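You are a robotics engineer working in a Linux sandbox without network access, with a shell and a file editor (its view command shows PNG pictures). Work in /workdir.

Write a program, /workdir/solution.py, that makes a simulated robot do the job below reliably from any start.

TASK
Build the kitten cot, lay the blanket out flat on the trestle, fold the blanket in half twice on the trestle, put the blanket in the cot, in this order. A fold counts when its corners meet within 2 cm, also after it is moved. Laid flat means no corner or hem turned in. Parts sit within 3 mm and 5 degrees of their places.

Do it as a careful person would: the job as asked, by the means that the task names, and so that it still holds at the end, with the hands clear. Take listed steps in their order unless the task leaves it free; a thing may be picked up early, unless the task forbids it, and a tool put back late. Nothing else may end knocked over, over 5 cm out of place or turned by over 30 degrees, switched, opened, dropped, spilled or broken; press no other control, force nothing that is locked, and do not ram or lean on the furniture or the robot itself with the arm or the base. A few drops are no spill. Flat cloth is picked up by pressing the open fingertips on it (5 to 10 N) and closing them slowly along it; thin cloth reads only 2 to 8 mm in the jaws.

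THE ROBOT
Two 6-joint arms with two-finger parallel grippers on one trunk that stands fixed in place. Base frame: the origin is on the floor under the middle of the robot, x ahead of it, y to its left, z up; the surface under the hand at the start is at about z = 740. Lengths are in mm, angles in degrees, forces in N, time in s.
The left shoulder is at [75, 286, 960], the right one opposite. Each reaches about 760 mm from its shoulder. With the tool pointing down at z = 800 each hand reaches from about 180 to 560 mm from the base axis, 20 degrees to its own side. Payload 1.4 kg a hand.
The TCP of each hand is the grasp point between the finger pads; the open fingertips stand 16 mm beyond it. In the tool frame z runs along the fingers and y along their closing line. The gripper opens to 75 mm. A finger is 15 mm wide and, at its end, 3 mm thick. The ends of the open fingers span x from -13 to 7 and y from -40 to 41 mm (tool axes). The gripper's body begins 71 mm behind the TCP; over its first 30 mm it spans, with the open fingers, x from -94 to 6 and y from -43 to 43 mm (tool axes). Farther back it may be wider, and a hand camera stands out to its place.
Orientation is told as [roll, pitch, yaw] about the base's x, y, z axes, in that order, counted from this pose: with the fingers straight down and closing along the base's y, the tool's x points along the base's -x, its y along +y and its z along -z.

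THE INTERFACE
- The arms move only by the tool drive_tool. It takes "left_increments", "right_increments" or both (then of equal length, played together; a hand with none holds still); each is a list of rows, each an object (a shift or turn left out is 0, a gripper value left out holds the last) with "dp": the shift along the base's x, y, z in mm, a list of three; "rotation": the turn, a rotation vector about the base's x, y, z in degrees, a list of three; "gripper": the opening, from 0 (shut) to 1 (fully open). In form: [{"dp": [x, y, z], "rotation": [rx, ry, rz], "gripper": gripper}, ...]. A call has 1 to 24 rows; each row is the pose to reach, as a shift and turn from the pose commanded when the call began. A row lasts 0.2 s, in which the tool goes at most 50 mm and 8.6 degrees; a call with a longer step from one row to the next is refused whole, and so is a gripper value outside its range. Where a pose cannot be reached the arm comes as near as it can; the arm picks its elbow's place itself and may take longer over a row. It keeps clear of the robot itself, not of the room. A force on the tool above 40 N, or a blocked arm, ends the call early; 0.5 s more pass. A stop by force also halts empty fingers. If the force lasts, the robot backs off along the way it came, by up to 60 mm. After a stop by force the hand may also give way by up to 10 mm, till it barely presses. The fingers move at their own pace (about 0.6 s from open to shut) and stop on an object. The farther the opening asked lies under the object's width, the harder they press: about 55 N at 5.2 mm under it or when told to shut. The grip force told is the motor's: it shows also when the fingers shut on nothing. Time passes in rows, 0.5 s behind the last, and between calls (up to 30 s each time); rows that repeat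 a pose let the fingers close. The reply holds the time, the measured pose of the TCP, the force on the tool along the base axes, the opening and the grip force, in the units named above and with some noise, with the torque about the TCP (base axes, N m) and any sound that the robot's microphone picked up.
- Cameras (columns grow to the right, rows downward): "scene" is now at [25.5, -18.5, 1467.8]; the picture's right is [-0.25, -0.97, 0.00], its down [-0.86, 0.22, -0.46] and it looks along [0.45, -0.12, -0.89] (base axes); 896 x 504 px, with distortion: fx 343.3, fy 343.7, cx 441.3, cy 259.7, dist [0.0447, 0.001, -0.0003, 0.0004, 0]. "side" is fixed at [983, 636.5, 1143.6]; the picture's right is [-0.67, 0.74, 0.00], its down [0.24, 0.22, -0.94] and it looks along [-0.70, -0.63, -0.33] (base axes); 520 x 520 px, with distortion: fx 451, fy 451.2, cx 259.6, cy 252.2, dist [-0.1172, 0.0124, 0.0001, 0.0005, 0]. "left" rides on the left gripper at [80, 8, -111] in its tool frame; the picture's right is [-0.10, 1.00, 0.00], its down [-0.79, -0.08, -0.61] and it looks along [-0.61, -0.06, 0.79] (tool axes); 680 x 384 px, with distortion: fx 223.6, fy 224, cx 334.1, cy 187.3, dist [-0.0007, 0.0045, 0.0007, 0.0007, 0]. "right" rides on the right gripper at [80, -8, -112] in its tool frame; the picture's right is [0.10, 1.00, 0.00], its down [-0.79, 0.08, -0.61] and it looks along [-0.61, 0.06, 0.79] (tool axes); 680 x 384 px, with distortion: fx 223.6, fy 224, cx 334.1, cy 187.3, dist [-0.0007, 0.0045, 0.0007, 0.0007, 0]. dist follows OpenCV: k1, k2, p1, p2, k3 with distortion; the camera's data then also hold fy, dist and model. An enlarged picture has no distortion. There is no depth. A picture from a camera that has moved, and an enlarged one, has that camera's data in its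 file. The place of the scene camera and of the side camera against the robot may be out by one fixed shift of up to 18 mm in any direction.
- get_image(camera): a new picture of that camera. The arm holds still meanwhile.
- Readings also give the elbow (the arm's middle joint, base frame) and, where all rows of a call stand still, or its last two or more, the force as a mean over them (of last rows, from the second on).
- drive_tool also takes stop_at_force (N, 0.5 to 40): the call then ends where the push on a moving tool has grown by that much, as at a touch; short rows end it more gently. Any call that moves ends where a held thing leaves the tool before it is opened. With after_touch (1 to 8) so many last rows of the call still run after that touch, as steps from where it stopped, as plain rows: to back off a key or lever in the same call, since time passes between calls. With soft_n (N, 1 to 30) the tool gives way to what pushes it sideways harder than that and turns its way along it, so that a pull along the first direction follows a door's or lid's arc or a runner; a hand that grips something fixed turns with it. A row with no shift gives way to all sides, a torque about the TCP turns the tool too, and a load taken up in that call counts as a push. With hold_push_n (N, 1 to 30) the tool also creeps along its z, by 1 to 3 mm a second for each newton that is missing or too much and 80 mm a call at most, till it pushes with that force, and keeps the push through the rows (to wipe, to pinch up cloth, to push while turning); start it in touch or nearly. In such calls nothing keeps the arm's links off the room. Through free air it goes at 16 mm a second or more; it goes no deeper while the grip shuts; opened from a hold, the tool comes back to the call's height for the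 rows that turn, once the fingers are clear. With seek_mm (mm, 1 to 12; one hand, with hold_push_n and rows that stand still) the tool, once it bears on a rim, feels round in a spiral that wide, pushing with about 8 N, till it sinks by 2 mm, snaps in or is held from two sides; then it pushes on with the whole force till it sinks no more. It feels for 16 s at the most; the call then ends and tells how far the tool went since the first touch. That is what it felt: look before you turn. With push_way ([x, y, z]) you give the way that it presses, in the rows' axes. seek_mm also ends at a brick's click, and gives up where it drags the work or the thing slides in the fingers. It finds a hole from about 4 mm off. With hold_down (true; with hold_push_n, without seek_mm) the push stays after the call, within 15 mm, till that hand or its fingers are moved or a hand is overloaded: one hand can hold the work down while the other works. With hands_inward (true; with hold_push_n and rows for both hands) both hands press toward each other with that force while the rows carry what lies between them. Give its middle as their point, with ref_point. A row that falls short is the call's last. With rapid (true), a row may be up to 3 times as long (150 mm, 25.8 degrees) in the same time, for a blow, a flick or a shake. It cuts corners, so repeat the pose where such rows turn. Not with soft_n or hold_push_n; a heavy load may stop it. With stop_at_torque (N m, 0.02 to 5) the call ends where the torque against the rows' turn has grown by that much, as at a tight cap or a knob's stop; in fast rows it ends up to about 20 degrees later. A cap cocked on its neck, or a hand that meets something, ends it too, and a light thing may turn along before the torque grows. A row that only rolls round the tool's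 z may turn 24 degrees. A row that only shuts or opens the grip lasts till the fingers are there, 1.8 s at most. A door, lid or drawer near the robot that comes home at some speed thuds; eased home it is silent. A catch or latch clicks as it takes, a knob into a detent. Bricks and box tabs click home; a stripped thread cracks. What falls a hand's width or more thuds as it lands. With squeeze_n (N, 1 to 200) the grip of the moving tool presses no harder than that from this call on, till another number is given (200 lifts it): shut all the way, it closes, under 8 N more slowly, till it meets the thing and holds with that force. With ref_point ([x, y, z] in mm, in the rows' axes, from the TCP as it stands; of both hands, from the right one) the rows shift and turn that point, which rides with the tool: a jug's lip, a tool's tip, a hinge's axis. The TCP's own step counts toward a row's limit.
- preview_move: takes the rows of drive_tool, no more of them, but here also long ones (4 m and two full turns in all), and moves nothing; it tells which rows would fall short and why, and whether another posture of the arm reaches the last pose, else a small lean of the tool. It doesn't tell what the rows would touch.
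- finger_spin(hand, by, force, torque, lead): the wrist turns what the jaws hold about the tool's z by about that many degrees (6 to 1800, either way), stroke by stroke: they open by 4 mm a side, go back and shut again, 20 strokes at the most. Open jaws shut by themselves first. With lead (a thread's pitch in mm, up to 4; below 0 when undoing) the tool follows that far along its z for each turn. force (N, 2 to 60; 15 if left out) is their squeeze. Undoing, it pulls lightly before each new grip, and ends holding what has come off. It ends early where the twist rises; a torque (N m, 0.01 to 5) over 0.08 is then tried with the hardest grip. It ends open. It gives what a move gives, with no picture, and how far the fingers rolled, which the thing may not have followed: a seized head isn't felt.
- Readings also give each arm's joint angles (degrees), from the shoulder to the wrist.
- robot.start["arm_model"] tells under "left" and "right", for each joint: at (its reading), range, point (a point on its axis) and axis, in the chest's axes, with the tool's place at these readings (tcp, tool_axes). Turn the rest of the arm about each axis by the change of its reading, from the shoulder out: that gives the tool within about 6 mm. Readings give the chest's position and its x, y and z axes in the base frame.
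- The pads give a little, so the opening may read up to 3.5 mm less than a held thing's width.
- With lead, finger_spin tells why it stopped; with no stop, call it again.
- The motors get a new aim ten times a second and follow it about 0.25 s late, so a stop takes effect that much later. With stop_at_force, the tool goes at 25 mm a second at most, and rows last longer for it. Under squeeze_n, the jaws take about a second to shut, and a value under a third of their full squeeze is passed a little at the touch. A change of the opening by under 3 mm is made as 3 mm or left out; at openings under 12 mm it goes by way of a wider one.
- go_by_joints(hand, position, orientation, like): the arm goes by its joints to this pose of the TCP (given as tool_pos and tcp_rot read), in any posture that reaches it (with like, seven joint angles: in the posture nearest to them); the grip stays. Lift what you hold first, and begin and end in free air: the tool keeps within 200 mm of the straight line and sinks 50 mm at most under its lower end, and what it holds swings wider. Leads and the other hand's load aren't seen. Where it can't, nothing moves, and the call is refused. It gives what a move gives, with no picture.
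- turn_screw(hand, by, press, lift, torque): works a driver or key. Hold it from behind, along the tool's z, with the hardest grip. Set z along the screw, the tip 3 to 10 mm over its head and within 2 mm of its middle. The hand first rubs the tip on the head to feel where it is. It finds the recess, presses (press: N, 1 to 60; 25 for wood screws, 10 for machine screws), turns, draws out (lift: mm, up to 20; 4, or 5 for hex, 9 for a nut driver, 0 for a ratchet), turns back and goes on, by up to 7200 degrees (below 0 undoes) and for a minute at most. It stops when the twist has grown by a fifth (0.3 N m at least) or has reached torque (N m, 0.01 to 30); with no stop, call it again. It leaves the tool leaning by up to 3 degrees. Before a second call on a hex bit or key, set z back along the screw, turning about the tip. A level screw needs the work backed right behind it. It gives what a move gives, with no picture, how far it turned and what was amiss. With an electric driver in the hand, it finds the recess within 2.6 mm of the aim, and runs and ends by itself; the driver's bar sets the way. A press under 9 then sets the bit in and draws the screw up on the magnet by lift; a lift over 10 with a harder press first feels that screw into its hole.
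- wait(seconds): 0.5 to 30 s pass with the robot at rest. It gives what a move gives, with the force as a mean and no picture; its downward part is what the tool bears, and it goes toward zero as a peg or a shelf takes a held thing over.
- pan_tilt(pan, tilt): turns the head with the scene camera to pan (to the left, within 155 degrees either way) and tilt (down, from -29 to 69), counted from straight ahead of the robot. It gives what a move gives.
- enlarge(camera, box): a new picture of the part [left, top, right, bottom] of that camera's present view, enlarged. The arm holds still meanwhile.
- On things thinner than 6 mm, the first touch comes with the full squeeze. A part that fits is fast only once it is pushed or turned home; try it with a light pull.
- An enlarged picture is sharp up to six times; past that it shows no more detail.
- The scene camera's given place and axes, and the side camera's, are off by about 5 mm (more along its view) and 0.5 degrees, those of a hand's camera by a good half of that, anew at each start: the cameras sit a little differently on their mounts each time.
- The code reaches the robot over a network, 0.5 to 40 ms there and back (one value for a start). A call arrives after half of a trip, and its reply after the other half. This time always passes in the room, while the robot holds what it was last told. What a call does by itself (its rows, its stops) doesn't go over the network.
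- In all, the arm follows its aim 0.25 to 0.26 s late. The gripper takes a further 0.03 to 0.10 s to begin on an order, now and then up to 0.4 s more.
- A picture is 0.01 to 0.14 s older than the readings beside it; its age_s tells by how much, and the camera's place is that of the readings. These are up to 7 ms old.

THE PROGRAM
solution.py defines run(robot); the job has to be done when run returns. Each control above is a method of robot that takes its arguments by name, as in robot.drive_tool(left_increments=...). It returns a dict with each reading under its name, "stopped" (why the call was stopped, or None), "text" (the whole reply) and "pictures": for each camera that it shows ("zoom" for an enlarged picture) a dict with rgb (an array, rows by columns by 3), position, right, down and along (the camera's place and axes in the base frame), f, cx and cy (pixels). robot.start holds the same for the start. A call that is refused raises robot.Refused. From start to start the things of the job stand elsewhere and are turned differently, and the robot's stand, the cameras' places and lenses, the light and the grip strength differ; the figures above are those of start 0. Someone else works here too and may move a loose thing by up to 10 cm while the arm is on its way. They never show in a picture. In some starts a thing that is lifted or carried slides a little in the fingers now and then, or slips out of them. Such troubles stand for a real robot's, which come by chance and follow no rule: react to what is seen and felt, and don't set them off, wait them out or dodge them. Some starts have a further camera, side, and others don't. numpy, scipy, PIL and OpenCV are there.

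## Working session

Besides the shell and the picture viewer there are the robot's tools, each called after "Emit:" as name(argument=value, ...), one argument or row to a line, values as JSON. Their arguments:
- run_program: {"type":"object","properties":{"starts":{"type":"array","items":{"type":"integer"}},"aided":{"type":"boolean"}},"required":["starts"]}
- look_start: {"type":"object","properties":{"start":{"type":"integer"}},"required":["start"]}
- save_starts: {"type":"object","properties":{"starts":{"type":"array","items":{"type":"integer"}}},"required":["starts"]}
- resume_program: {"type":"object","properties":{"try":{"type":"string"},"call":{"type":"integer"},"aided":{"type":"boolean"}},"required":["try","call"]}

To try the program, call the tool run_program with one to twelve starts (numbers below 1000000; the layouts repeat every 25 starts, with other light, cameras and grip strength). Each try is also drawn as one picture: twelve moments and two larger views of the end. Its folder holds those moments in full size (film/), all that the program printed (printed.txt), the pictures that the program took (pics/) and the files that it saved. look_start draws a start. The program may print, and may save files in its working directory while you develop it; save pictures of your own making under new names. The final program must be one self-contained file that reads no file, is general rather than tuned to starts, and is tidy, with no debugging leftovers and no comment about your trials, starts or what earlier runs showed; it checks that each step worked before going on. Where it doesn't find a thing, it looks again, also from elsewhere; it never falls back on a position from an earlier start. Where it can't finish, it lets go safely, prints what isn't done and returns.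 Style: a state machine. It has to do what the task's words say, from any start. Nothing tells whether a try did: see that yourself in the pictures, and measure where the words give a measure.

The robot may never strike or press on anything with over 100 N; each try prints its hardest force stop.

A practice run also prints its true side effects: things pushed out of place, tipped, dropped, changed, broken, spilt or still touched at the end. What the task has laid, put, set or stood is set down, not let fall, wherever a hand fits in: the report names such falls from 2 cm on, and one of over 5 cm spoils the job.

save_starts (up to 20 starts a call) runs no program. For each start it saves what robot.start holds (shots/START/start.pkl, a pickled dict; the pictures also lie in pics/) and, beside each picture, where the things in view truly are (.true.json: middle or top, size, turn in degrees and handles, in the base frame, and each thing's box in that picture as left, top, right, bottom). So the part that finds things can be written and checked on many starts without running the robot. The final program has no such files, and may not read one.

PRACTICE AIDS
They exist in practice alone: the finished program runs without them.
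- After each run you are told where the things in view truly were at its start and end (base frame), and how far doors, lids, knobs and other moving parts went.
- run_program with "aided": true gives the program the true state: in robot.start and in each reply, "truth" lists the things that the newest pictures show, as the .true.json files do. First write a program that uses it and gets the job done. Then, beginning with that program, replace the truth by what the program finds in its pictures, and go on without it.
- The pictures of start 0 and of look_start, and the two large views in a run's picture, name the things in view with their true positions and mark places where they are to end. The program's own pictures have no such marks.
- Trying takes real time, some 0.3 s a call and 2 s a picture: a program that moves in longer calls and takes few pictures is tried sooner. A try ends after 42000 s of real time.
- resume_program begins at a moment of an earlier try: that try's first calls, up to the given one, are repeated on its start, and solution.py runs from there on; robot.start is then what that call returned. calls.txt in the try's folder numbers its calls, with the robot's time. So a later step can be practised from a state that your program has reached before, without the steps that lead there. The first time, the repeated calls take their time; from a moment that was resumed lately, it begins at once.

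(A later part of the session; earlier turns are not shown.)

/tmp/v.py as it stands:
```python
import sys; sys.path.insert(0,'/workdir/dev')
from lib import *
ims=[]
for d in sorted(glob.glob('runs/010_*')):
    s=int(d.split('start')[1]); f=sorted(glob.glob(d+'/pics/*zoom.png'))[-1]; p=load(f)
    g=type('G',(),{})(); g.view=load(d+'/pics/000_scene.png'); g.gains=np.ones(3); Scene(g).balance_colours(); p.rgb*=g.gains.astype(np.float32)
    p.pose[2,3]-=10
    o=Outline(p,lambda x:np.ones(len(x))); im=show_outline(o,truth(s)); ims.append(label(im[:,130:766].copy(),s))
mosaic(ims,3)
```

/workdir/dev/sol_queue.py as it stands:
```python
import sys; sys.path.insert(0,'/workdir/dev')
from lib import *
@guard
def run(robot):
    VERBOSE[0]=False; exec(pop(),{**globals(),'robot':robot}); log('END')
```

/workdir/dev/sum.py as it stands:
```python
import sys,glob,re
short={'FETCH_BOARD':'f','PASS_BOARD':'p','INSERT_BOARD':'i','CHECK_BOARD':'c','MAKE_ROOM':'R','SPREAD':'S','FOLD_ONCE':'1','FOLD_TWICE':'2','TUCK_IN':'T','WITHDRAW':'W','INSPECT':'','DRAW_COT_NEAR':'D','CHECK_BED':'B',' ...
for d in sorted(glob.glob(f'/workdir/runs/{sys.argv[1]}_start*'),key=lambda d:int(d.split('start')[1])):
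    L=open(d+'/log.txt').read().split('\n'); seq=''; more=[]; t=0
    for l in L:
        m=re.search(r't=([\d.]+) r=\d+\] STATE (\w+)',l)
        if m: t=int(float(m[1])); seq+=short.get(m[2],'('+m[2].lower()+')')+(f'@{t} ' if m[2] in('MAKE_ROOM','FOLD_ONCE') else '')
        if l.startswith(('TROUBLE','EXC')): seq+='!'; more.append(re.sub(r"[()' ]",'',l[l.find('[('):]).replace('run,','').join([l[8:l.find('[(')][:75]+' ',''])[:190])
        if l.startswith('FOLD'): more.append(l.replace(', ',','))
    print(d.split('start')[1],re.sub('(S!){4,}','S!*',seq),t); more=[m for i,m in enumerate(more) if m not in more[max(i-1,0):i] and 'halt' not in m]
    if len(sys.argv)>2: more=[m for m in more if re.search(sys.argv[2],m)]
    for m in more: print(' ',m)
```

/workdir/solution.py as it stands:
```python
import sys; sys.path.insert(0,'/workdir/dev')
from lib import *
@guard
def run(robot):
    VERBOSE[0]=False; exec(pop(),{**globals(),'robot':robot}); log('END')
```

```bash
cd /workdir; cat dev/lib.py; cat dev/last.sh
```

```text
import glob,json,os,sys,pickle,time
for _f in sorted(glob.glob('/workdir/src/*.py')):
    exec(compile(open(_f).read(),_f,'exec'))
from PIL import Image
np.set_printoptions(precision=1,suppress=True,linewidth=170)
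def load(path):
    d=json.load(open(path[:-4]+'.json')); d['rgb']=np.array(Image.open(path).convert('RGB'))
    p=Picture(d); p.path=path; return p
def save(path,img): Image.fromarray(np.asarray(img).astype(np.uint8)).save(path)
def mosaic(imgs,cols,path='/tmp/m.png',w=None):
    imgs=[np.dstack([i]*3) if i.ndim==2 else i for i in imgs]
    if w: imgs=[cv2.resize(i,(w,int(i.shape[0]*w/i.shape[1])),interpolation=cv2.INTER_AREA) for i in imgs]
    h=max(i.shape[0] for i in imgs);w=max(i.shape[1] for i in imgs);rows=-(-len(imgs)//cols)
    m=np.zeros((h*rows,w*cols,3),np.uint8)
    for k,i in enumerate(imgs): m[h*(k//cols):h*(k//cols)+i.shape[0],w*(k%cols):w*(k%cols)+i.shape[1]]=i
    save(path,m)
def label(img,t,at=(4,14)):
    cv2.putText(img,str(t),at,0,0.5,(0,0,0),3);cv2.putText(img,str(t),at,0,0.5,(255,255,0),1);return img
def truth(s):
    d={}
    for s2 in (s%25,s%25+25):
        for f in glob.glob(f'/workdir/shots/{s2}/pics/*.true.json'):
            for o in json.load(open(f))['things']: d[o['name']]=o
    return d
import re
def start_no(): return int(re.search(r'start(\d+)',os.getcwd()).group(1))
def log(*a):
    with open('log.txt','a') as f: f.write(' '.join(map(str,a))+'\n')
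class Spy:
    """dev wrapper: logs every call and keeps truth"""
    def __init__(s,robot):
        s._r=robot; s.start=robot.start; s.Refused=robot.Refused; s.T={o['name']:o for o in robot.start.get('truth',[])}; s.n=0; s.t0=time.time()
        s.f=open('calls.pkl','wb'); SPY[0]=s; s.t=0; pickle.dump(robot.start,open('start.pkl','wb')); open('src.txt','w').write(''.join(open(f).read() for f in sorted(glob.glob('/workdir/src/*.py'))))
    def __getattr__(s,name):
        def call(**k):
            r=getattr(s._r,name)(**k); s.n+=1; s.t=r.get('t',s.t)
            s.T.update({o['name']:o for o in r.get('truth',[])})
            pickle.dump((s.n,name,k,{a:b for a,b in r.items() if a!='pictures'},time.time()-s.t0),s.f); s.f.flush()
            extra=[l for l in r['text'].split('\n') if not re.match(r'(t:|left_|right_|chest|head pan|taken|\S+ joints allow|[\d.]+ times|stops so far)',l)]
            if extra or r['stopped']: log('   #',s.n,name,r.get('t'),extra)
            return r
        return call
def box(c,size,yaw=0):
    return np.array([np.array(c)+turn(EZ,yaw)@(np.array(s)*size/2) for s in itertools.product((-1,1),repeat=3)])
def calls(d):
    out=[];f=open(d+'/calls.pkl','rb')
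    try:
        while True: out.append(pickle.load(f))
    except Exception: return out
def pic(d):
    p=Picture.__new__(Picture); p.__dict__=dict(d); p.rgb=p.rgb.astype(np.float32); return p
def draw(p,parts,pose,img=None,col=(255,255,0),covers=()):
    img=u8(p) if img is None else img
    for u in outline(p,parts,pose,covers)[1]: cv2.circle(img,tuple((u*16).astype(int)),12,col,-1,cv2.LINE_AA,4)
    return img

def u8(p): return np.clip(p.rgb,0,255).astype(np.uint8)
SPY=[None]; _k=[0]
def fmt(x):
    if isinstance(x,(float,np.floating)): return f'{x:.2f}'
    return str(x)
def trace(*a,show=None,img=None,outline=None,hands=(),board=None,pose=None,keep=None,quiet=False,grips=None,stage=None,job=None,peek=None,tuck=None,flap=None,marked=None,keep_at=None,state=None):
    s=SPY[0]
    if quiet: return
    if s is None: print(*map(fmt,a)); return
    tag=''
    if keep is not None and KEEP[0]:
        pk=lambda p: {**p.__dict__,'rgb':u8(p)}
        pickle.dump(([pk(p) for p in keep[0]],*keep[1:],dict(s.T)),open(f'k{s.n:03d}.pkl','wb'))
    if board and s.T:
        if pose is None: s.get_image(camera='scene')
        if board in s.T:
            o=s.T[board]; c=s.T['kitten cot'] if 'kitten cot' in s.T else s.T['cot']; C=frame(turn(EZ,c['yaw']),at_height(c.get('centre',c.get('top')),740)); mid=(0,0,o['size'][2]/2)
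            t=apply(inverse(C),o['centre'])
            if pose is None: a+=('TRUE',t-apply(SEATS[board],mid),wrap(o['yaw']-c['yaw']),o['tilt'])
            else: a+=('ERR',apply(pose,mid)-t,wrap(heading(pose[:3,0])-o['yaw']+c['yaw']))
    if outline is not None:
        img=show_outline(outline,s.T); pickle.dump((s.n,outline.points,s.T.get('blanket')),open(f'o{s.n:03d}.pkl','wb'))
    if stage:
        c,f=stage; p=c.rig.close_up(np.array([e+turn(EZ,f.way)@v for e in f.ends.values() for v in block((50,-f.length/2-50),(-40,40),[0])]),0); C=np.array(s.T['blanket']['own_corners'],float)-c.off; A=turn(EZ,f.way); tips={h:tip(c.rig.pose(h)) for h in HANDS}
        pickle.dump(({**p.__dict__,'rgb':u8(p)},C,f,tips,{h:c.rig.joints(h) for h in HANDS}),open(f's{s.n:03d}.pkl','wb')); i=lambda v:np.round(v).astype(int).tolist()
        for h in HANDS:
            near=C[np.abs((C-f.ends[h])@A[:,1])<90]; near=near[np.argsort(near[:,2])]
            a+=(h[0],'tip',i((tips[h]-f.ends[h])@A),'off',i((tips[h]-tip(c.rig.goal[h]))@A),'z',c.rig.goal[h][:3,2]@A,'C',i((near-f.ends[h])@A))
        img=cv2.resize(u8(p),(p.size[0]*400//p.size[1],400),interpolation=cv2.INTER_AREA)
    if job:
        j,st=job; c=j.cloth; tag={'FOLD_ONCE':'FLAT','FOLD_TWICE':'1','DRAW_COT_NEAR':'2','CHECK_BED':'COT','WITHDRAW':'COT'}.get(st.name)
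        if tag and not j.setbacks[st]:
            try: fold_state(c,c.look(apply(j.scene.cot,COT_RIM)) if tag=='COT' else j.outline,tag)
            except Exception as e: why(e)
        tag=''; checkpoint(j.rig,j,st)
        if st.name=='FOLD_ONCE' and VARY: vary()
        if st.name in HALT or s.t>CAP[0]+200 and st.name!='CHECK_BED' or s.t>CAP[0] and st.name in('SPREAD','PASS_BOARD','FETCH_BOARD'): raise SystemError('halt')
    if peek and PEEK:
        c,nips=peek; rig=c.rig
        while rig.queue: rig._send({})
        h=PEEK[0]; n=nips[h]; PEEK[1].append(np.concatenate([cv2.resize(u8(rig.close_up(n.point+block((-45,55),(-65,65),[15]),0)),(360,280),interpolation=cv2.INTER_AREA),cv2.resize(np.asarray(s.enlarge(camera=h,box=[250,130,430,270])['pictures']['zoom']['rgb']).astype(np.uint8),(360,280))])); C=np.array(s.T['blanket']['own_corners'],float)[c.ids][[1,0,3,2]]; A=turn(EZ,n.closing)
        a=(a[0],rig.gap(h),'tips',((apply(rig.pose(h),TIP+np.outer((-.5,.5),EY)*rig.gap(h))-n.point)@A).round().astype(int).tolist(),'C',((C-n.point)@A).astype(int).tolist())
    if flap:
        f,h,o,hold=flap; A=turn(EZ,f.way); L=(o.points-hold)@A; sd=f.sides[h]; bare=sample(colour_masks(o.picture)['green'].astype(np.float32),o.picture.pixels(o.points+6*o.outward))>.5; ok=bare&(o.outward@A[:,1]*sd>.8)
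        a+=('tip',((hold-f.starts[h])@A).round().astype(int).tolist(),'hem',[int(np.median(L[m,1])*sd) if m.any() else None for r in (50,90,130) for m in [ok&(abs(L[:,0]-r)<15)]])
    if tuck:
        c=tuck; at=(tip(c.rig.pose('left'))+tip(c.rig.pose('right')))/2; at=at_height(at,(at[2]+760)/2); img=cv2.resize(u8(c.rig.close_up(at+block((-190,190),(-190,190),[0]),0)),(460,400),interpolation=cv2.INTER_AREA)
        if 'side' in s.start['pictures'] and VERBOSE[0]: img=np.concatenate([img,side_view(at,230,200,(460,400))])
        C=np.array(s.T['blanket']['own_corners'],float)[c.ids][[1,0,3,2]]; a+=((C-at_height(C[0],740)).astype(int).tolist(),'max',int(max(norm((p-q)[:2]) for p in C for q in C)),'span',c.span(),norm(tip(c.rig.goal['left'])-tip(c.rig.goal['right'])),[c.rig.gap(h) for h in HANDS])
    if marked:
        p,pts=marked; im=u8(p); [cv2.circle(im,tuple(u.astype(int)),1,(255,255,0),-1) for u in p.pixels(pts)]; im=cv2.resize(im,(im.shape[1]*400//im.shape[0],400),interpolation=cv2.INTER_AREA); img=im if img is None else np.concatenate([img,im],1)
    if grips:
        rig,nips=grips; ims=[cv2.resize(np.asarray(s.enlarge(camera=h,box=[250,130,430,270])['pictures']['zoom']['rgb']).astype(np.uint8),(360,280)) for h in nips]; img=np.concatenate(ims,1)
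        if 'blanket' in s.T:
            C=np.array(s.T['blanket']['own_corners'])
            for h,n in nips.items():
                d=C-tip(rig.pose(h)); d=d[np.argsort(norm(d))]; d=d[norm(d)<max(norm(d[0])+1,70)]; a+=('CORNER',(d@turn(EZ,n.closing+180*(n.back<0))).astype(int).tolist())
    if hands and VERBOSE[0]:
        ims=[np.asarray(s.get_image(camera=h)['pictures'][h]['rgb']).astype(np.uint8) for h in hands if h in s.start['pictures']]
        ims=[cv2.resize(i[120:384,190:490],(575,506),interpolation=cv2.INTER_CUBIC) if i.shape[0]==384 else cv2.resize(i,(506,506)) if i.shape[0]==520 else cv2.resize(i[:,150:750],(600,506)) for i in ims]
        img=np.concatenate(ims,1)
    if (outline is not None or hands) and 'blanket' in s.T: a=a+('TRUE',np.array(s.T['blanket']['own_corners']).astype(int).tolist(),s.T['blanket'].get('lies_open'))
    if state:
        c=state[0]; c.rig.close_up(apply(c.scene.cot,COT_RIM),0); C=np.array(s.T['blanket']['own_corners'],float)[c.ids][[1,0,3,2]]; v=c.scene.cot[:3,1]*np.sign(c.scene.cot[0,1]); A=np.array([np.cross(v,EZ),v,EZ]).T
        log('FOLD'+state[1],*((C[1:]-at_height(C[0],740))@A).round().astype(int).tolist(),'max',int(max(norm((p-q)[:2]) for p in C for q in C)))
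    if keep_at: checkpoint(keep_at[0].rig,*keep_at)
    if show is not None or img is not None:
        _k[0]+=1; tag=f'd{_k[0]:03d}_{a[0]}.jpg'.replace(' ','_'); Image.fromarray(draw(*show) if img is None else img).save(tag,quality=88)
    log(f'[{s.n} t={s.t} r={time.time()-s.t0:.0f}]',*map(fmt,a),tag)
def show_outline(o,T=None,marks=()):
    p=o.picture; im=u8(p)
    for u in p.pixels(o.points[::2]): cv2.circle(im,tuple((u*16).astype(int)),10,(255,255,0),-1,cv2.LINE_AA,4)
    for t in o.tips():
        u=p.pixels(t.point); cv2.circle(im,tuple(u.astype(int)),5,(0,255,255),1); label(im,f'{t.score:.2f}',tuple(p.pixels(t.point-22*toward(t.inward)).astype(int)-(14,-4)))
    if T is not None and 'blanket' in T:
        for i,c in enumerate(T['blanket']['own_corners']):
            u=p.pixels(c).astype(int); cv2.drawMarker(im,tuple(u),(255,255,255),cv2.MARKER_CROSS,12,1); cv2.putText(im,str(i),tuple(u+(5,-5)),0,0.7,(255,255,255),2)
    for m in marks: cv2.drawMarker(im,tuple(p.pixels(m).astype(int)),(0,0,255),cv2.MARKER_TILTED_CROSS,10,2)
    return im

VERBOSE=[True]; KEEP=[False]
import traceback
def guard(f):
    def run(robot):
        globals()["print"]=log
        try: f(Spy(robot))
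        except Exception as e:
            tb=traceback.extract_tb(e.__traceback__); log('EXC',repr(e)[:300],[(t.name,t.lineno) for t in tb[1:]])
    return run
class Ideal:
    """offline robot: goes exactly where told"""
    class Refused(Exception): pass
    def __init__(s,pan=-4):
        s.P={h:rest_pose(h,2) for h in HANDS}; s.G={h:75. for h in HANDS}; s.t=0; s.rows=[]
        a=turn(EZ,pan)@turn(EY,55)
        s.start=s.r(); s.start['pictures']={'scene':dict(rgb=np.zeros((504,896,3)),position=[27,-3,1468],right=-a[:,1],down=-a[:,2],along=a[:,0],f=343,cx=448,cy=252)}
        for h in HANDS:
            R=s.P[h][:3,:3]; sd=SIDE[h]; s.start['pictures'][h]=dict(rgb=np.zeros((384,680,3)),position=apply(s.P[h],(80,8*sd,-111)),right=R@[-.1*sd,1,0],down=R@[-.79,-.08*sd,-.61],along=R@[-.61,-.06*sd,.79],f=224,cx=340,cy=192)
    def r(s):
        d={'stopped':None,'t':s.t,'text':''}
        for h in HANDS:
            d[h+'_tool_pos']=s.P[h][:3,3].copy(); d[h+'_tcp_rot']=Rotation.from_matrix(s.P[h][:3,:3]@DOWN).as_euler('xyz',True); d[h+'_finger_gap']=max(s.G[h],8); d[h+'_contact_force']=[0,0,0]
        return d
    def drive_tool(s,**k):
        for h in HANDS:
            if h+'_increments' in k:
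                rows=k[h+'_increments']; P=s.P[h]; n=len(rows)
                for row in rows:
                    s.P[h]=frame(turn(row.get('rotation',[0,0,0]))@P[:3,:3],P[:3,3]+row['dp']); s.G[h]=row.get('gripper',s.G[h]/75)*75; s.rows.append((h,s.P[h]))
        s.t+=0.2*n+0.5
        return s.r()
def offline(s):
    L=pickle.load(open('/workdir/dev/layouts.pkl','rb'))[s]
    g=Rig(Ideal(heading(L['table'][:3,0])-4)); sc=Scene(g)
    sc.table,sc.table_size,sc.cot,sc.rack,sc.leaflet=L['table'],np.array([740.,1380]),L['cot'],L['rack'],L['leaflet']
    sc.boards={n:sc.rack@RACK_SLOT[n] for n in BOARDS}; sc.expect_blanket(truth(s)['blanket']['corners'])
    return g,sc
def sub(f,a,b):
    f='/workdir/src/'+[x for x in os.listdir('/workdir/src') if x.startswith(f)][0]; s=open(f).read(); assert s.count(a)==1,(f,s.count(a),a); open(f,'w').write(s.replace(a,b))
def prepared(robot):
    """dev: survey, cached per start number"""
    g=Rig(robot); sc=Scene(g); f=f'/workdir/dev/cache/{start_no()}.pkl'
    if os.path.exists(f):
        d=pickle.load(open(f,'rb')); sc.__dict__.update(d['scene']); g.gains,g.correction=d['gains'],d['correction']
        for h in HANDS: g.calibration[h]=Calibration(h,d['cal'][h]); g.goal[h]=g.pose(h)
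        g.reading=robot.pan_tilt(pan=d['pan'],tilt=55); sc.rest(which=2); g.look()
    else:
        sc.survey(); pan=[c[2]['pan'] for c in calls('.') if c[1]=='pan_tilt'][-1]
        pickle.dump(dict(scene={k:v for k,v in sc.__dict__.items() if k!='rig'},gains=g.gains,correction=g.correction,cal={h:g.calibration[h].values for h in HANDS},pan=pan),open(f,'wb'))
    return g,sc
def cut(f,a,b,new):
    f='/workdir/src/'+[x for x in os.listdir('/workdir/src') if x.startswith(f)][0]; s=open(f).read(); i=s.index(a); j=s.index(b,i) if b else len(s); open(f,'w').write(s[:i]+new+s[j:])

class Replay:
    """feeds a recorded try back to the program"""
    class Refused(Exception): pass
    def __init__(s,d,start):
        s.C=calls(d); s.files=sorted(f for f in glob.glob(d+'/pics/*.png') if not os.path.basename(f).startswith('000')); s.n=0; s.T={}
        s.files.sort(key=lambda f:int(os.path.basename(f).split('_')[0]))
        f=d+'/start.pkl'
        s.start=pickle.load(open(f if os.path.exists(f) else f'/workdir/shots/{start}/start.pkl','rb'))
    def __getattr__(s,name):
        def call(**k):
            if s.n>=len(s.C): raise EOFError
            c=s.C[s.n]; s.n+=1; assert c[1]==name,(s.n,c[1],name)
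            r=dict(c[3]); s.T.update({o['name']:o for o in r.get('truth',[])})
            if name in ('enlarge','get_image'):
                f=s.files.pop(0); d=json.load(open(f[:-4]+'.json')); d['rgb']=np.array(Image.open(f).convert('RGB'))
                r['pictures']={'zoom' if name=='enlarge' else k['camera']:d}
            return r
        return call
def checkpoint(g,*objs):
    r=g.robot; g.robot=None; rd=g.reading; g.reading={a:b for a,b in rd.items() if a!='pictures'}
    pickle.dump((g,)+objs,open(f'cp{r.n}.pkl','wb')); g.robot=r; log('checkpoint',r.n)
def restore(robot,path):
    o=pickle.load(open(path,'rb')); o[0].robot=robot; robot.start['pictures']={'scene':0,'left':0,'right':0,**pickle.load(open(os.path.dirname(path)+'/start.pkl','rb'))['pictures']}; return o

def why(e): log('TROUBLE',str(e)[:150],[(t.name,t.lineno) for t in traceback.extract_tb(e.__traceback__)[1:]])

VARY={}; _rng=np.random.default_rng()
def vary():
    d={}
    for k,v in VARY.items(): x=v[_rng.integers(len(v))]; d.update(zip(k.split(','),x) if ',' in k else {k:x})
    for k,x in d.items(): (Q if k in Q else P)[k]=x
    log('FOLDV',d)
def film(c,hand='right'):
    t=tip(c.rig.pose(hand)); m=(t+at_height(SPY[0].T['blanket']['centre'] if t[2]>1100 and t[1]>-250 else c.scene.cot[:3,3],770))/2
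    p=c.rig.close_up(m+block((-190,190),(-190,190),[0]),0); return cv2.resize(u8(p),(p.size[0]*270//p.size[1],270),interpolation=cv2.INTER_AREA)

HALT=[]; PEEK=[]; CAP=[1e9]
def side_view(at,w=170,h=80,size=(640,300)):
    s=SPY[0]; p=Picture(pickle.load(open(f'/workdir/shots/{start_no()}/start.pkl','rb'))['pictures']['side']); u=p.pixels(at); k=np.array([w,h])*p.focal[0]/norm(p.eye-at)
    return cv2.resize(np.asarray(s.enlarge(camera='side',box=[int(v) for v in np.clip(np.r_[u-k,u+k],0,520)])['pictures']['zoom']['rgb']).astype(np.uint8),size,interpolation=cv2.INTER_AREA)
def sheet(ims,cols=3):
    ims=ims+[ims[0]*0]*(-len(ims)%cols); trace('scoop',img=np.concatenate([np.concatenate(ims[i:i+cols],1) for i in range(0,len(ims),cols)],0))
def pop():
    L=open('/workdir/dev/queue.txt').read().strip().split('\n'); open('/workdir/dev/queue.txt','w').write('\n'.join(L[1:])); log('BEGIN',time.ctime(),L[0]); return L[0]
def fold_state(c,o,tag):
    """offsets from the bottom corner: along the long side outward, across outward, height"""
    C=np.array(SPY[0].T['blanket']['own_corners'],float); way=c.way() if tag!='COT' else heading(c.scene.cot[:3,1]*np.sign(c.scene.cot[0,1])); R=rectangle(o,way); sides=norm(np.roll(R,-1,0)-R).astype(int)
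    u=unit(R[1]+R[0]-R[2]-R[3]); A=np.array([u,np.cross(EZ,u),EZ]).T; rel=lambda i,j:((C[c.ids[i]]-at_height(C[c.ids[j]],740))@A).round().astype(int).tolist()
    if tag=='FLAT': c.ids=[int(np.argmin(norm(C-r))) for r in R]; D=(C[c.ids]-R)[:,:2]; c.off=np.r_[np.median(D,0),0]; log('FOLD0',sides,norm(D-np.median(D,0)).astype(int),C[c.ids,2].astype(int)-740,SPY[0].T['blanket']['lies_open']); return R
    if tag=='1': log('FOLD1',sides,'A',rel(3,2),'B',rel(0,1))
    else: log('FOLD'+tag,sides,rel(0,1),rel(3,1),rel(2,1),'max',int(max(norm((a-b)[:2]) for a in C for b in C)))
    ps=[c.rig.close_up(R[k]+block((-75,45),(-60,60),[10])+(0,15*s,0),0) for k,s in ((1,1),(2,-1))[:1+(tag=='1')]] if tag!='COT' else [c.rig.close_up(C.mean(0)+block((-60,60),(-60,60),[0]),0)]
    pickle.dump((tag,[{**p.__dict__,'rgb':u8(p)} for p in [o.picture]+ps],R,C[c.ids]),open(f'z{SPY[0].n:03d}.pkl','wb')); trace('zoom',img=np.concatenate([cv2.resize(u8(p),(500,500),interpolation=cv2.INTER_AREA) for p in ps],1))
    return R
def whole(robot,first='FETCH_BOARD'):
    g,sc=prepared(robot); j=Job(robot); j.rig,j.scene,j.homes=g,sc,dict(cot=sc.cot,rack=sc.rack,leaflet=sc.leaflet); j.builder,j.cloth=Builder(g,sc),Cloth(g,sc); j.spreader,j.folder=Spreader(j.cloth),Folder(j.cloth)
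    if first=='MAKE_ROOM': no_build()
    j.run(State[first]); return j
def again(robot,run,call):
    g,j,st=restore(robot,f'/workdir/runs/{run}_start{start_no()}/cp{call}.pkl'); j.begun[st]-=1; return j,st
class _Old(pickle.Unpickler):
    def find_class(s,m,n): return (lambda v:next(x for x in State if x.task==v[0])) if n=='State' else super().find_class(m,n)
def again(robot,run,call):
    d=f'/workdir/runs/{run}_start{start_no()}'; g,j,st=_Old(open(f'{d}/cp{call}.pkl','rb')).load(); g.robot=robot; robot.t=g.reading['t']; robot.n=call; open('start.pkl','wb').write(open(d+'/start.pkl','rb').read())
    robot.start['pictures']={'scene':0,'left':0,'right':0,**pickle.load(open(d+'/start.pkl','rb'))['pictures']}
    j.begun={**dict.fromkeys(State,0),**j.begun}; j.setbacks={**dict.fromkeys(State,0),**j.setbacks}; j.begun[st]-=1
    if not isinstance(j.setbacks,dict): j.setbacks=dict.fromkeys(State,0); j.due=st; j.spreader.shortfall=15.
    return j,st
def try_tuck(robot,run,call,see=True,whole=False,**k):
    j,st=again(robot,run,call); [(Q if a in Q and not a.startswith('P') else P).update({a.lstrip('P'):b}) for a,b in k.items()]; c=j.cloth
    if see: PEEK[:]=['right',[]]
    if not whole:
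        def stop(*a,**k): raise SystemError('halt')
        c.carry=stop
    try: j.tuck_in(); j.scene.rest(which=2); fold_state(c,c.look(),'COT')
    finally:
        if see: sheet(PEEK[1],5)

def no_build():
    global RIBS,RIB_GRASPS
    RIBS,RIB_GRASPS=12.,RACK_SLOT['footboard']@shift(0,0,50)@frame(turn(EX,12))@plate_grasps([0],[0],range(-50,51,10))@shift(-TIP)
    def f(sc): sc.boards={n:sc.rack@RACK_SLOT[n] for n in BOARDS}
    Scene.find_empty_rack=f
def shots(d):
    """call number -> (picture file, last arm reading, truth)"""
    files=sorted((f for f in glob.glob(d+'/pics/*.png') if not os.path.basename(f).startswith('000')),key=lambda f:int(os.path.basename(f).split('_')[0])); out={}; rd=None; T={}
    for c in calls(d):
        T={**T,**{o['name']:o for o in c[3].get('truth',[])}}
        if 'left_tool_pos' in c[3]: rd=c[3]
        if c[1] in('enlarge','get_image'): out[c[0]]=(files.pop(0),rd,T,c[2]['camera'])
    return out
def job_at(d,call):
    n=max(k for k in (int(re.search(r'cp(\d+)',f)[1]) for f in glob.glob(d+'/cp*.pkl')) if k<=call); return _Old(open(f'{d}/cp{n}.pkl','rb')).load()[1]
class Still:
    """hands out recorded pictures"""
    def __init__(s,S,zoom=None,scene=None): s.S,s.z,s.s=S,zoom,scene
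    def _p(s,n):
        f=s.S[n][0]; d=json.load(open(f[:-4]+'.json')); d['rgb']=np.array(Image.open(f).convert('RGB')); return d
    def enlarge(s,**k): return {'pictures':{'zoom':s._p(s.z)}}
    def get_image(s,**k): return {'pictures':{'scene':s._p(s.s)}}

def setq(k): [(P if a in P else Q).update({a:b}) for a,b in k.items()]
def mid(robot,run,call):
    d=f'/workdir/runs/{run}_start{start_no()}'; g,*o=_Old(open(f'{d}/cp{call}.pkl','rb')).load(); g.robot=robot; robot.t=g.reading['t']; robot.n=call; open('start.pkl','wb').write(open(d+'/start.pkl','rb').read())
    robot.start['pictures']={'scene':0,'left':0,'right':0,**pickle.load(open(d+'/start.pkl','rb'))['pictures']}; return o
def try_lay(robot,run,call,**k):
    f,tr=mid(robot,run,call); setq(k); f.lay_in(tr); c=f.cloth; fold_state(c,c.look(apply(f.scene.cot,COT_RIM)),'COT')
def try_all(robot,run,call,**k):
    j,st=again(robot,run,call); setq(k); c=j.cloth; j.tuck_in(); fold_state(c,c.look(apply(j.scene.cot,COT_RIM)),'COT')
def try_leave(robot,run,call,**k):
    f,fo=mid(robot,run,call); setq(k); f.leave(fo); c=f.cloth; fold_state(c,c.look(),str(fo.layers))
def stroke(f,tr,hand,pts,closing=0,opening=60,pace=.3,sway=0,nod=0):
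    """pts: (run from the held edge, outward from the middle, up from the floor)"""
    c,rig=f.cloth,f.rig; bed=tr.bed(f.scene.cot); side=tr.sides[hand]; way=heading(bed[:3,0]); o=np.ravel(opening)
    pts=[(*pts[0][:2],90)]+list(pts)+[(*pts[-1][:2],90)]
    path=c.plan({hand:[Station(apply(bed,(a,side*b,u)),way+closing*side,nod*side,(1,.5,2),pinching(nod*side),max(o),1,give=0,sway=sway*side) for a,b,u in pts]})[0][hand]
    rig.travel({hand:path[0]},f.scene.boxes('blanket'),{hand:o[0]}); rig.move({hand:path[1]},bias={hand:rig.sag([hand])[hand]+rig.lean(hand,-Q.get("push",4)*EZ)},pace=.5); log('at',apply(inverse(bed),tip(rig.pose(hand))))
    rig.move({hand:path[2:-1]},{hand:o},pace=pace,rows=5); log('to',apply(inverse(bed),tip(rig.pose(hand)))); rig.move({hand:path[-1]},pace=.5)
def try_pat(robot,run,call,strokes,**k):
    f,tr=mid(robot,run,call); setq(k); f.lay_in(tr); c=f.cloth
    for s in strokes: stroke(f,tr,*s); fold_state(c,c.look(apply(f.scene.cot,COT_RIM)),'COT')
exec(compile(open('/workdir/dev/t2.py').read(),'t2','exec'))
# usage: last.sh N pattern : logs of the N newest runs
for d in $(ls -dt /workdir/runs/*/ | head -$1 | tac); do echo "== $(basename $d) $(grep BEGIN $d/log.txt | cut -d' ' -f7-)"; grep -E "$2|EXC|TROUBLE|   #" $d/log.txt | grep -v BEGIN | sed -E 's/^\[[^]]*\] //; s/, +/,/g; s/d0.*jpg//; s/array//g; s/\[ +/[/g' | cut -c1-200; done
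```

```bash
cd /workdir; cat > dev/queue.txt <<'E'
t4(robot,gap=30,nod=40,push=8,early=1,margin=10,drag=(-125,30),sway=2,lean=-15,lat=0)
t4(robot,gap=30,nod=40,push=8,early=1,margin=10,drag=(-125,30),sway=2,lean=0,lat=-6)
t4(robot,gap=30,nod=30,push=8,early=1,margin=10,drag=(-100,30),sway=2,lean=-15,lat=-6)
t4(robot,gap=30,nod=30,push=8,early=1,margin=10,drag=(-100,30),sway=2,lean=-15,lat=6)
E
cp dev/sol_queue.py solution.py; ls runs | tail -3
```

```text
114_start12
115_start12
116_start12
```

Emit:
resume_program(
  try="098_start12",
  call=102,
  aided=true,
)

```text
start 12: the program ran to its end; ended at 227 s after 12 calls; force stops 1, the hardest at 40 N; side effects: kb blanket is still touched; picture: runs/117_start12/film.png
truly, at the start (base frame, mm): headboard middle [432.0, 232.0, 820.0], turned 12.0 degrees; footboard middle [443.0, 183.0, 781.0], turned 12.0 degrees; blanket middle [467.0, -175.0, 764.0], its own corners [[423.0, -102.0, 755.0], [554.0, -69.0, 751.0], [430.0, -196.0, 776.0], [301.0, -252.0, 743.0]], 22% lying open; trestle top [630.0, -100.0, 740.0], turned -90.0 degrees; cot top [485.0, -520.0, 768.0], turned -90.0 degrees; board rack middle [437.0, 207.0, 753.0], turned 12.0 degrees; kitten cot middle [485.0, -520.0, 782.0], turned -90.0 degrees
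truly, at the end (base frame, mm): headboard middle [430.0, 422.0, 820.0], turned 12.0 degrees; footboard middle [441.0, 374.0, 781.0], turned 12.0 degrees; blanket middle [385.0, 62.0, 753.0], its own corners [[394.0, -96.0, 795.0], [395.0, -55.0, 789.0], [399.0, -85.0, 743.0], [401.0, -93.0, 749.0]], 26% lying open; trestle top [630.0, -100.0, 740.0], turned -90.0 degrees; cot top [485.0, -520.0, 768.0], turned -90.0 degrees; cot leaflet middle [805.0, 35.0, 873.0], turned -85.0 degrees; board rack middle [435.0, 398.0, 753.0], turned 12.0 degrees; kitten cot middle [485.0, -520.0, 782.0], turned -90.0 degrees
```

Emit:
resume_program(
  try="098_start12",
  call=102,
  aided=true,
)

```text
start 12: the program ran to its end; ended at 227 s after 12 calls; force stops 1, the hardest at 40 N; side effects: kb blanket is still touched; picture: runs/118_start12/film.png
truly, at the start (base frame, mm): headboard middle [432.0, 232.0, 820.0], turned 12.0 degrees; footboard middle [443.0, 183.0, 781.0], turned 12.0 degrees; blanket middle [467.0, -175.0, 764.0], its own corners [[423.0, -102.0, 755.0], [554.0, -69.0, 751.0], [430.0, -196.0, 776.0], [301.0, -252.0, 743.0]], 22% lying open; trestle top [630.0, -100.0, 740.0], turned -90.0 degrees; cot top [485.0, -520.0, 768.0], turned -90.0 degrees; board rack middle [437.0, 207.0, 753.0], turned 12.0 degrees; kitten cot middle [485.0, -520.0, 782.0], turned -90.0 degrees
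truly, at the end (base frame, mm): headboard middle [430.0, 422.0, 820.0], turned 12.0 degrees; footboard middle [441.0, 374.0, 781.0], turned 12.0 degrees; blanket middle [387.0, 60.0, 753.0], its own corners [[393.0, -90.0, 805.0], [396.0, -62.0, 787.0], [400.0, -88.0, 743.0], [393.0, -81.0, 792.0]], 26% lying open; trestle top [630.0, -100.0, 740.0], turned -90.0 degrees; cot top [485.0, -520.0, 768.0], turned -90.0 degrees; cot leaflet middle [805.0, 35.0, 873.0], turned -85.0 degrees; board rack middle [435.0, 398.0, 753.0], turned 12.0 degrees; kitten cot middle [485.0, -520.0, 782.0], turned -90.0 degrees
```

Emit:
resume_program(
  try="098_start12",
  call=102,
  aided=true,
)

```text
start 12: the program ran to its end; ended at 227 s after 10 calls; force stops 0; side effects: kb blanket is still touched; picture: runs/119_start12/film.png
truly, at the start (base frame, mm): headboard middle [432.0, 232.0, 820.0], turned 12.0 degrees; footboard middle [443.0, 183.0, 781.0], turned 12.0 degrees; blanket middle [467.0, -175.0, 764.0], its own corners [[423.0, -102.0, 755.0], [554.0, -69.0, 751.0], [430.0, -196.0, 776.0], [301.0, -252.0, 743.0]], 22% lying open; trestle top [630.0, -100.0, 740.0], turned -90.0 degrees; cot top [485.0, -520.0, 768.0], turned -90.0 degrees; board rack middle [437.0, 207.0, 753.0], turned 12.0 degrees; kitten cot middle [485.0, -520.0, 782.0], turned -90.0 degrees
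truly, at the end (base frame, mm): headboard middle [430.0, 422.0, 820.0], turned 12.0 degrees; footboard middle [441.0, 374.0, 781.0], turned 12.0 degrees; blanket middle [396.0, 63.0, 753.0], its own corners [[406.0, -50.0, 794.0], [406.0, -32.0, 797.0], [418.0, -66.0, 748.0], [403.0, -44.0, 784.0]], 25% lying open; trestle top [630.0, -100.0, 740.0], turned -90.0 degrees; cot top [485.0, -520.0, 768.0], turned -90.0 degrees; cot leaflet middle [805.0, 35.0, 873.0], turned -85.0 degrees; board rack middle [435.0, 398.0, 753.0], turned 12.0 degrees
```

Emit:
resume_program(
  try="098_start12",
  call=102,
  aided=true,
)

```text
start 12: the program ran to its end; ended at 226 s after 9 calls; force stops 0; side effects: kb blanket is still touched; picture: runs/120_start12/film.png
truly, at the start (base frame, mm): headboard middle [432.0, 232.0, 820.0], turned 12.0 degrees; footboard middle [443.0, 183.0, 781.0], turned 12.0 degrees; blanket middle [467.0, -175.0, 764.0], its own corners [[423.0, -102.0, 755.0], [554.0, -69.0, 751.0], [430.0, -196.0, 776.0], [301.0, -252.0, 743.0]], 22% lying open; trestle top [630.0, -100.0, 740.0], turned -90.0 degrees; cot top [485.0, -520.0, 768.0], turned -90.0 degrees; board rack middle [437.0, 207.0, 753.0], turned 12.0 degrees; kitten cot middle [485.0, -520.0, 782.0], turned -90.0 degrees
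truly, at the end (base frame, mm): headboard middle [430.0, 422.0, 820.0], turned 12.0 degrees; footboard middle [441.0, 374.0, 781.0], turned 12.0 degrees; blanket middle [394.0, 65.0, 753.0], its own corners [[408.0, -49.0, 799.0], [405.0, -30.0, 790.0], [420.0, -60.0, 748.0], [405.0, -42.0, 787.0]], 25% lying open; trestle top [630.0, -100.0, 740.0], turned -90.0 degrees; cot top [485.0, -520.0, 768.0], turned -90.0 degrees; cot leaflet middle [805.0, 35.0, 873.0], turned -85.0 degrees; board rack middle [435.0, 398.0, 753.0], turned 12.0 degrees
```

```bash
cd /workdir; bash dev/last.sh 4 "anew|pressed|pinched"
```

```text
== 117_start12 2027 t4(robot,gap=30,nod=40,push=8,early=1,margin=10,drag=(-125,30),sway=2,lean=-15,lat=0)
anew [[-29,14,3],[-37,16,6],[-46,20,10],[-16,10,27]] 
pressed [(([0.2,-2.2,0.4]),([-0.2,0.7,-0.7]))] 
   # 109 drive_tool 222.8 ['stopped in row 5 (right hand): the force on the tool passed its limit at 40 N (the readings are from after the stop); the commanded pose is now the measured one']
pinched [('r',1.3,([15,-26,53]))] CORNER [[12,3,-4],[-19,29,1],[-21,21,-44],[-13,18,-50]] 
== 118_start12 2027 t4(robot,gap=30,nod=40,push=8,early=1,margin=10,drag=(-125,30),sway=2,lean=0,lat=-6)
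anew [[-31,7,3],[-37,9,6],[-47,13,10],[-17,4,25]] 
pressed [(([0.6,-2.2,-0.1]),([-0.2,0.6,-0.8]))] 
   # 109 drive_tool 223.1 ['stopped in row 5 (right hand): the force on the tool passed its limit at 40 N (the readings are from after the stop); the commanded pose is now the measured one']
pinched [('r',3.0,([12,-29,49]))] CORNER [[7,-3,-2],[-6,10,2],[-13,15,15],[-15,9,-46]] 
== 119_start12 2027 t4(robot,gap=30,nod=30,push=8,early=1,margin=10,drag=(-100,30),sway=2,lean=-15,lat=-6)
anew [[-39,4,3],[-47,6,6],[-57,8,11],[-24,-1,27]] 
pressed [(([0.8,-2.2,0.8]),([-0.1,0.5,-0.8]))] 
pinched [('r',3.4,([-3,2,43]))] CORNER [[-10,7,0],[-2,-2,13],[-17,8,10],[-37,9,-35]] 
== 120_start12 2027 t4(robot,gap=30,nod=30,push=8,early=1,margin=10,drag=(-100,30),sway=2,lean=-15,lat=6)
anew [[-39,14,3],[-46,14,6],[-56,17,11],[-24,10,28]] 
pressed [(([-1.4,-1.7,0. ]),([0. ,0.5,-0.8]))] 
pinched [('r',3.8,([-14,-3,43]))] CORNER [[-2,-2,6],[-12,4,3],[-19,6,15],[-35,3,-35]] 
```

```bash
cd /workdir; cat dev/pics.py dev/whole.py dev/v.py; ls runs/098_start12/*.jpg | head -40; python3 dev/sum.py 098 'FOLD(2|COT)' | cut -c1-150 | head -50
```

```text
# usage: pics.py run starts kinds cols width [first last]
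import sys; sys.path.insert(0,'/workdir/dev')
from lib import *
run,starts,kinds,cols,w=sys.argv[1:6]; fs=[]
for s in starts.split(','):
    f=sorted(x for k in kinds.split(',') for x in glob.glob(f'/workdir/runs/{run}_start{s}/d*_{k}.jpg'))
    fs+=f[slice(*[int(x) if x!='-' else None for x in sys.argv[6:8]])] if len(sys.argv)>6 else f
w=int(w); ims=[]
for f in fs:
    i=np.array(Image.open(f)); k=min(w/i.shape[1],w*.5625/i.shape[0]); ims.append(label(cv2.resize(i,None,fx=k,fy=k,interpolation=cv2.INTER_AREA),f.split('start')[1][:-4]))
mosaic(ims,int(cols))
# usage: whole.py run tag cols width
import sys; sys.path.insert(0,'/workdir/dev')
from lib import *
ims=[]
for d in sorted(glob.glob(f'runs/{sys.argv[1]}_start*'),key=lambda d:int(d.split('start')[1])):
  for f in sorted(glob.glob(d+'/z*.pkl')):
    tag,ps,R,C=pickle.load(open(f,'rb'))
    if tag in sys.argv[2].split(','):
        p=pic(ps[0]); u=unit(R[1]+R[0]-R[2]-R[3]); v=np.cross(EZ,u); w=int(sys.argv[4]); W=600 if tag=='1' else 340; g=np.mgrid[140:-140:1j*(280*w//W),-W/2:W/2:1j*w]
        z={'COT':785,'2':756,'1':748}[tag]; m=p.raised(R.mean(0),z)
        ims.append(label(np.clip(sample(cv2.GaussianBlur(p.rgb,(0,0),.8),p.pixels(m+g[0][...,None]*v+g[1][...,None]*u)),0,255).astype(np.uint8),d.split('start')[1]+' '+tag))
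mosaic(ims,int(sys.argv[3]))
import sys; sys.path.insert(0,'/workdir/dev')
from lib import *
cols,w,h=map(int,sys.argv[1:4]); ims=[]
for f in sys.argv[4:]:
    a=np.array(Image.open(f).convert('RGB')); k=min(w/a.shape[1],h/a.shape[0]); ims.append(label(cv2.resize(a,None,fx=k,fy=k,interpolation=cv2.INTER_AREA),f[5:-4]))
mosaic(ims,cols)
runs/098_start12/d001_blanket.jpg
runs/098_start12/d002_pinched.jpg
runs/098_start12/d003_blanket.jpg
runs/098_start12/d004_pinched.jpg
runs/098_start12/d005_blanket.jpg
runs/098_start12/d006_pinched.jpg
runs/098_start12/d007_blanket.jpg
runs/098_start12/d008_blanket.jpg
runs/098_start12/d009_pinched.jpg
runs/098_start12/d010_blanket.jpg
runs/098_start12/d011_blanket.jpg
runs/098_start12/d012_stage.jpg
runs/098_start12/d013_blanket.jpg
runs/098_start12/d014_zoom.jpg
runs/098_start12/d015_pinched.jpg
runs/098_start12/d016_blanket.jpg
runs/098_start12/d017_blanket.jpg
runs/098_start12/d018_stage.jpg
runs/098_start12/d019_blanket.jpg
runs/098_start12/d020_zoom.jpg
runs/098_start12/d021_blanket.jpg
runs/098_start12/d022_pinched.jpg
runs/098_start12/d023_taken.jpg
runs/098_start12/d024_over.jpg
runs/098_start12/d025_laid.jpg
runs/098_start12/d026_patted.jpg
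runs/098_start12/d027_pushed.jpg
runs/098_start12/d028_blanket.jpg
runs/098_start12/d029_zoom.jpg
runs/098_start12/d030_blanket.jpg
runs/098_start12/d031_blanket.jpg
runs/098_start12/d032_blanket.jpg
runs/098_start12/d033_pinched.jpg
runs/098_start12/d034_blanket.jpg
runs/098_start12/d035_pinched.jpg
runs/098_start12/d036_blanket.jpg
runs/098_start12/d037_blanket.jpg
runs/098_start12/d038_pinched.jpg
runs/098_start12/d039_blanket.jpg
runs/098_start12/d040_blanket.jpg
0 R@5 S!S1@232 2!S!SSS! 718
1 R@4 S!SS1@473 2DTBUR@644 S! 808
  FOLD2 [200 270 204 252] [13,-2,11] [-4,2,28] [1,-14,26] max 17
  FOLDCOT [224 257 219 261] [-15,12,43] [-12,17,50] [-7,2,56] max 20
2 R@5 S1@185 2DTBUR@359 SSS! 714
  FOLD2 [200 277 207 253] [10,-12,9] [12,9,15] [-2,-6,27] max 21
  FOLDCOT [175 257 218 276] [255,53,31] [253,86,32] [246,82,46] max 266
5 R@5 SSSSSSS1@368 2DTBUR@542 S! 716
  FOLD2 [213 263 211 257] [13,-6,9] [11,5,21] [8,-10,32] max 15
  FOLDCOT [209 257 215 267] [5,19,31] [4,34,31] [5,28,50] max 34
7 R@4 SSS1@200 2DT!R@354 S1@477 2DTBUR@679 ! 708
  FOLD2 [211 262 212 259] [5,4,15] [3,10,21] [-7,-3,25] max 16
  FOLD2 [212 271 209 251] [7,-5,12] [10,3,18] [1,-26,21] max 30
  FOLDCOT [212 246 202 262] [1,7,39] [2,18,43] [-7,7,50] max 18
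9 R@5 S!SSSS1@547 2DTBUR@726 ! 756
  FOLD2 [200 262 213 252] [7,-10,13] [3,-12,17] [-4,-14,36] max 14
  FOLDCOT [210 227 229 270] [22,-16,37] [23,-27,49] [24,-23,68] max 35
10 R@4 S!S!S1@379 2DTBUR@543 SS! 726
  FOLD2 [205 272 211 252] [0,4,9] [9,10,13] [-8,-19,20] max 33
  FOLDCOT [232 257 223 248] [-17,27,31] [-2,31,31] [-14,16,48] max 32
11 R@4 S!SSS1@355 2DTBUR@530 S!S! 726
  FOLD2 [201 268 210 257] [7,-7,22] [-6,7,27] [-10,-17,44] max 25
  FOLDCOT [223 243 223 281] [10,-1,44] [5,15,50] [-4,1,67] max 17
12 R@4 S1@122 2DTBUR@297 S!S!S1@718 2DTB! 901
  FOLD2 [203 280 213 257] [7,5,6] [15,12,11] [-8,-7,23] max 30
  FOLDCOT [181 250 218 268] [253,94,31] [252,115,40] [221,109,39] max 277
  FOLD2 [197 266 211 258] [8,-8,5] [5,-3,18] [-8,-20,32] max 21
  FOLDCOT [209 260 215 269] [0,-6,36] [1,15,64] [-4,-2,71] max 21
13 R@5 SSS1@233 2DTBUR@407 SSSSSS! 727
  FOLD2 [206 268 208 255] [6,-7,8] [8,-10,13] [-6,-14,38] max 15
  FOLDCOT [230 253 210 269] [-17,12,35] [-19,11,42] [-21,19,51] max 28
14 R@4 SSSSSSSSSS1@594 !1@598 !S1@640 2DTBUR@785 ! 812
  FOLD2 [196 262 226 258] [8,-21,8] [5,-9,26] [1,-21,42] max 22
  FOLDCOT [210 263 215 262] [-14,-16,37] [-14,1,41] [-7,-3,53] max 20
15 R@5 SS1@190 2DTBUR@371 SS1@711 2DTB! 901
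  FOLD2 [204 267 211 260] [6,-15,12] [-3,-3,17] [-9,-13,34] max 16
  FOLDCOT [237 276 197 256] [0,-10,55] [-20,9,53] [-31,21,61] max 43
  FOLD2 [203 268 213 258] [4,-6,8] [-12,-3,24] [-13,-12,27] max 18
  FOLDCOT [212 266 199 260] [0,-6,37] [-3,2,60] [-6,3,66] max 10
```

```bash
cd /workdir; rm -f /tmp/m.png; python3 dev/v.py 4 400 400 runs/098_start12/d020_zoom.jpg $(for s in 2 5 7 9 10 13 15; do ls runs/098_start$s/*zoom.jpg | sed -n 2p; done)
```

```text
(no output)
```

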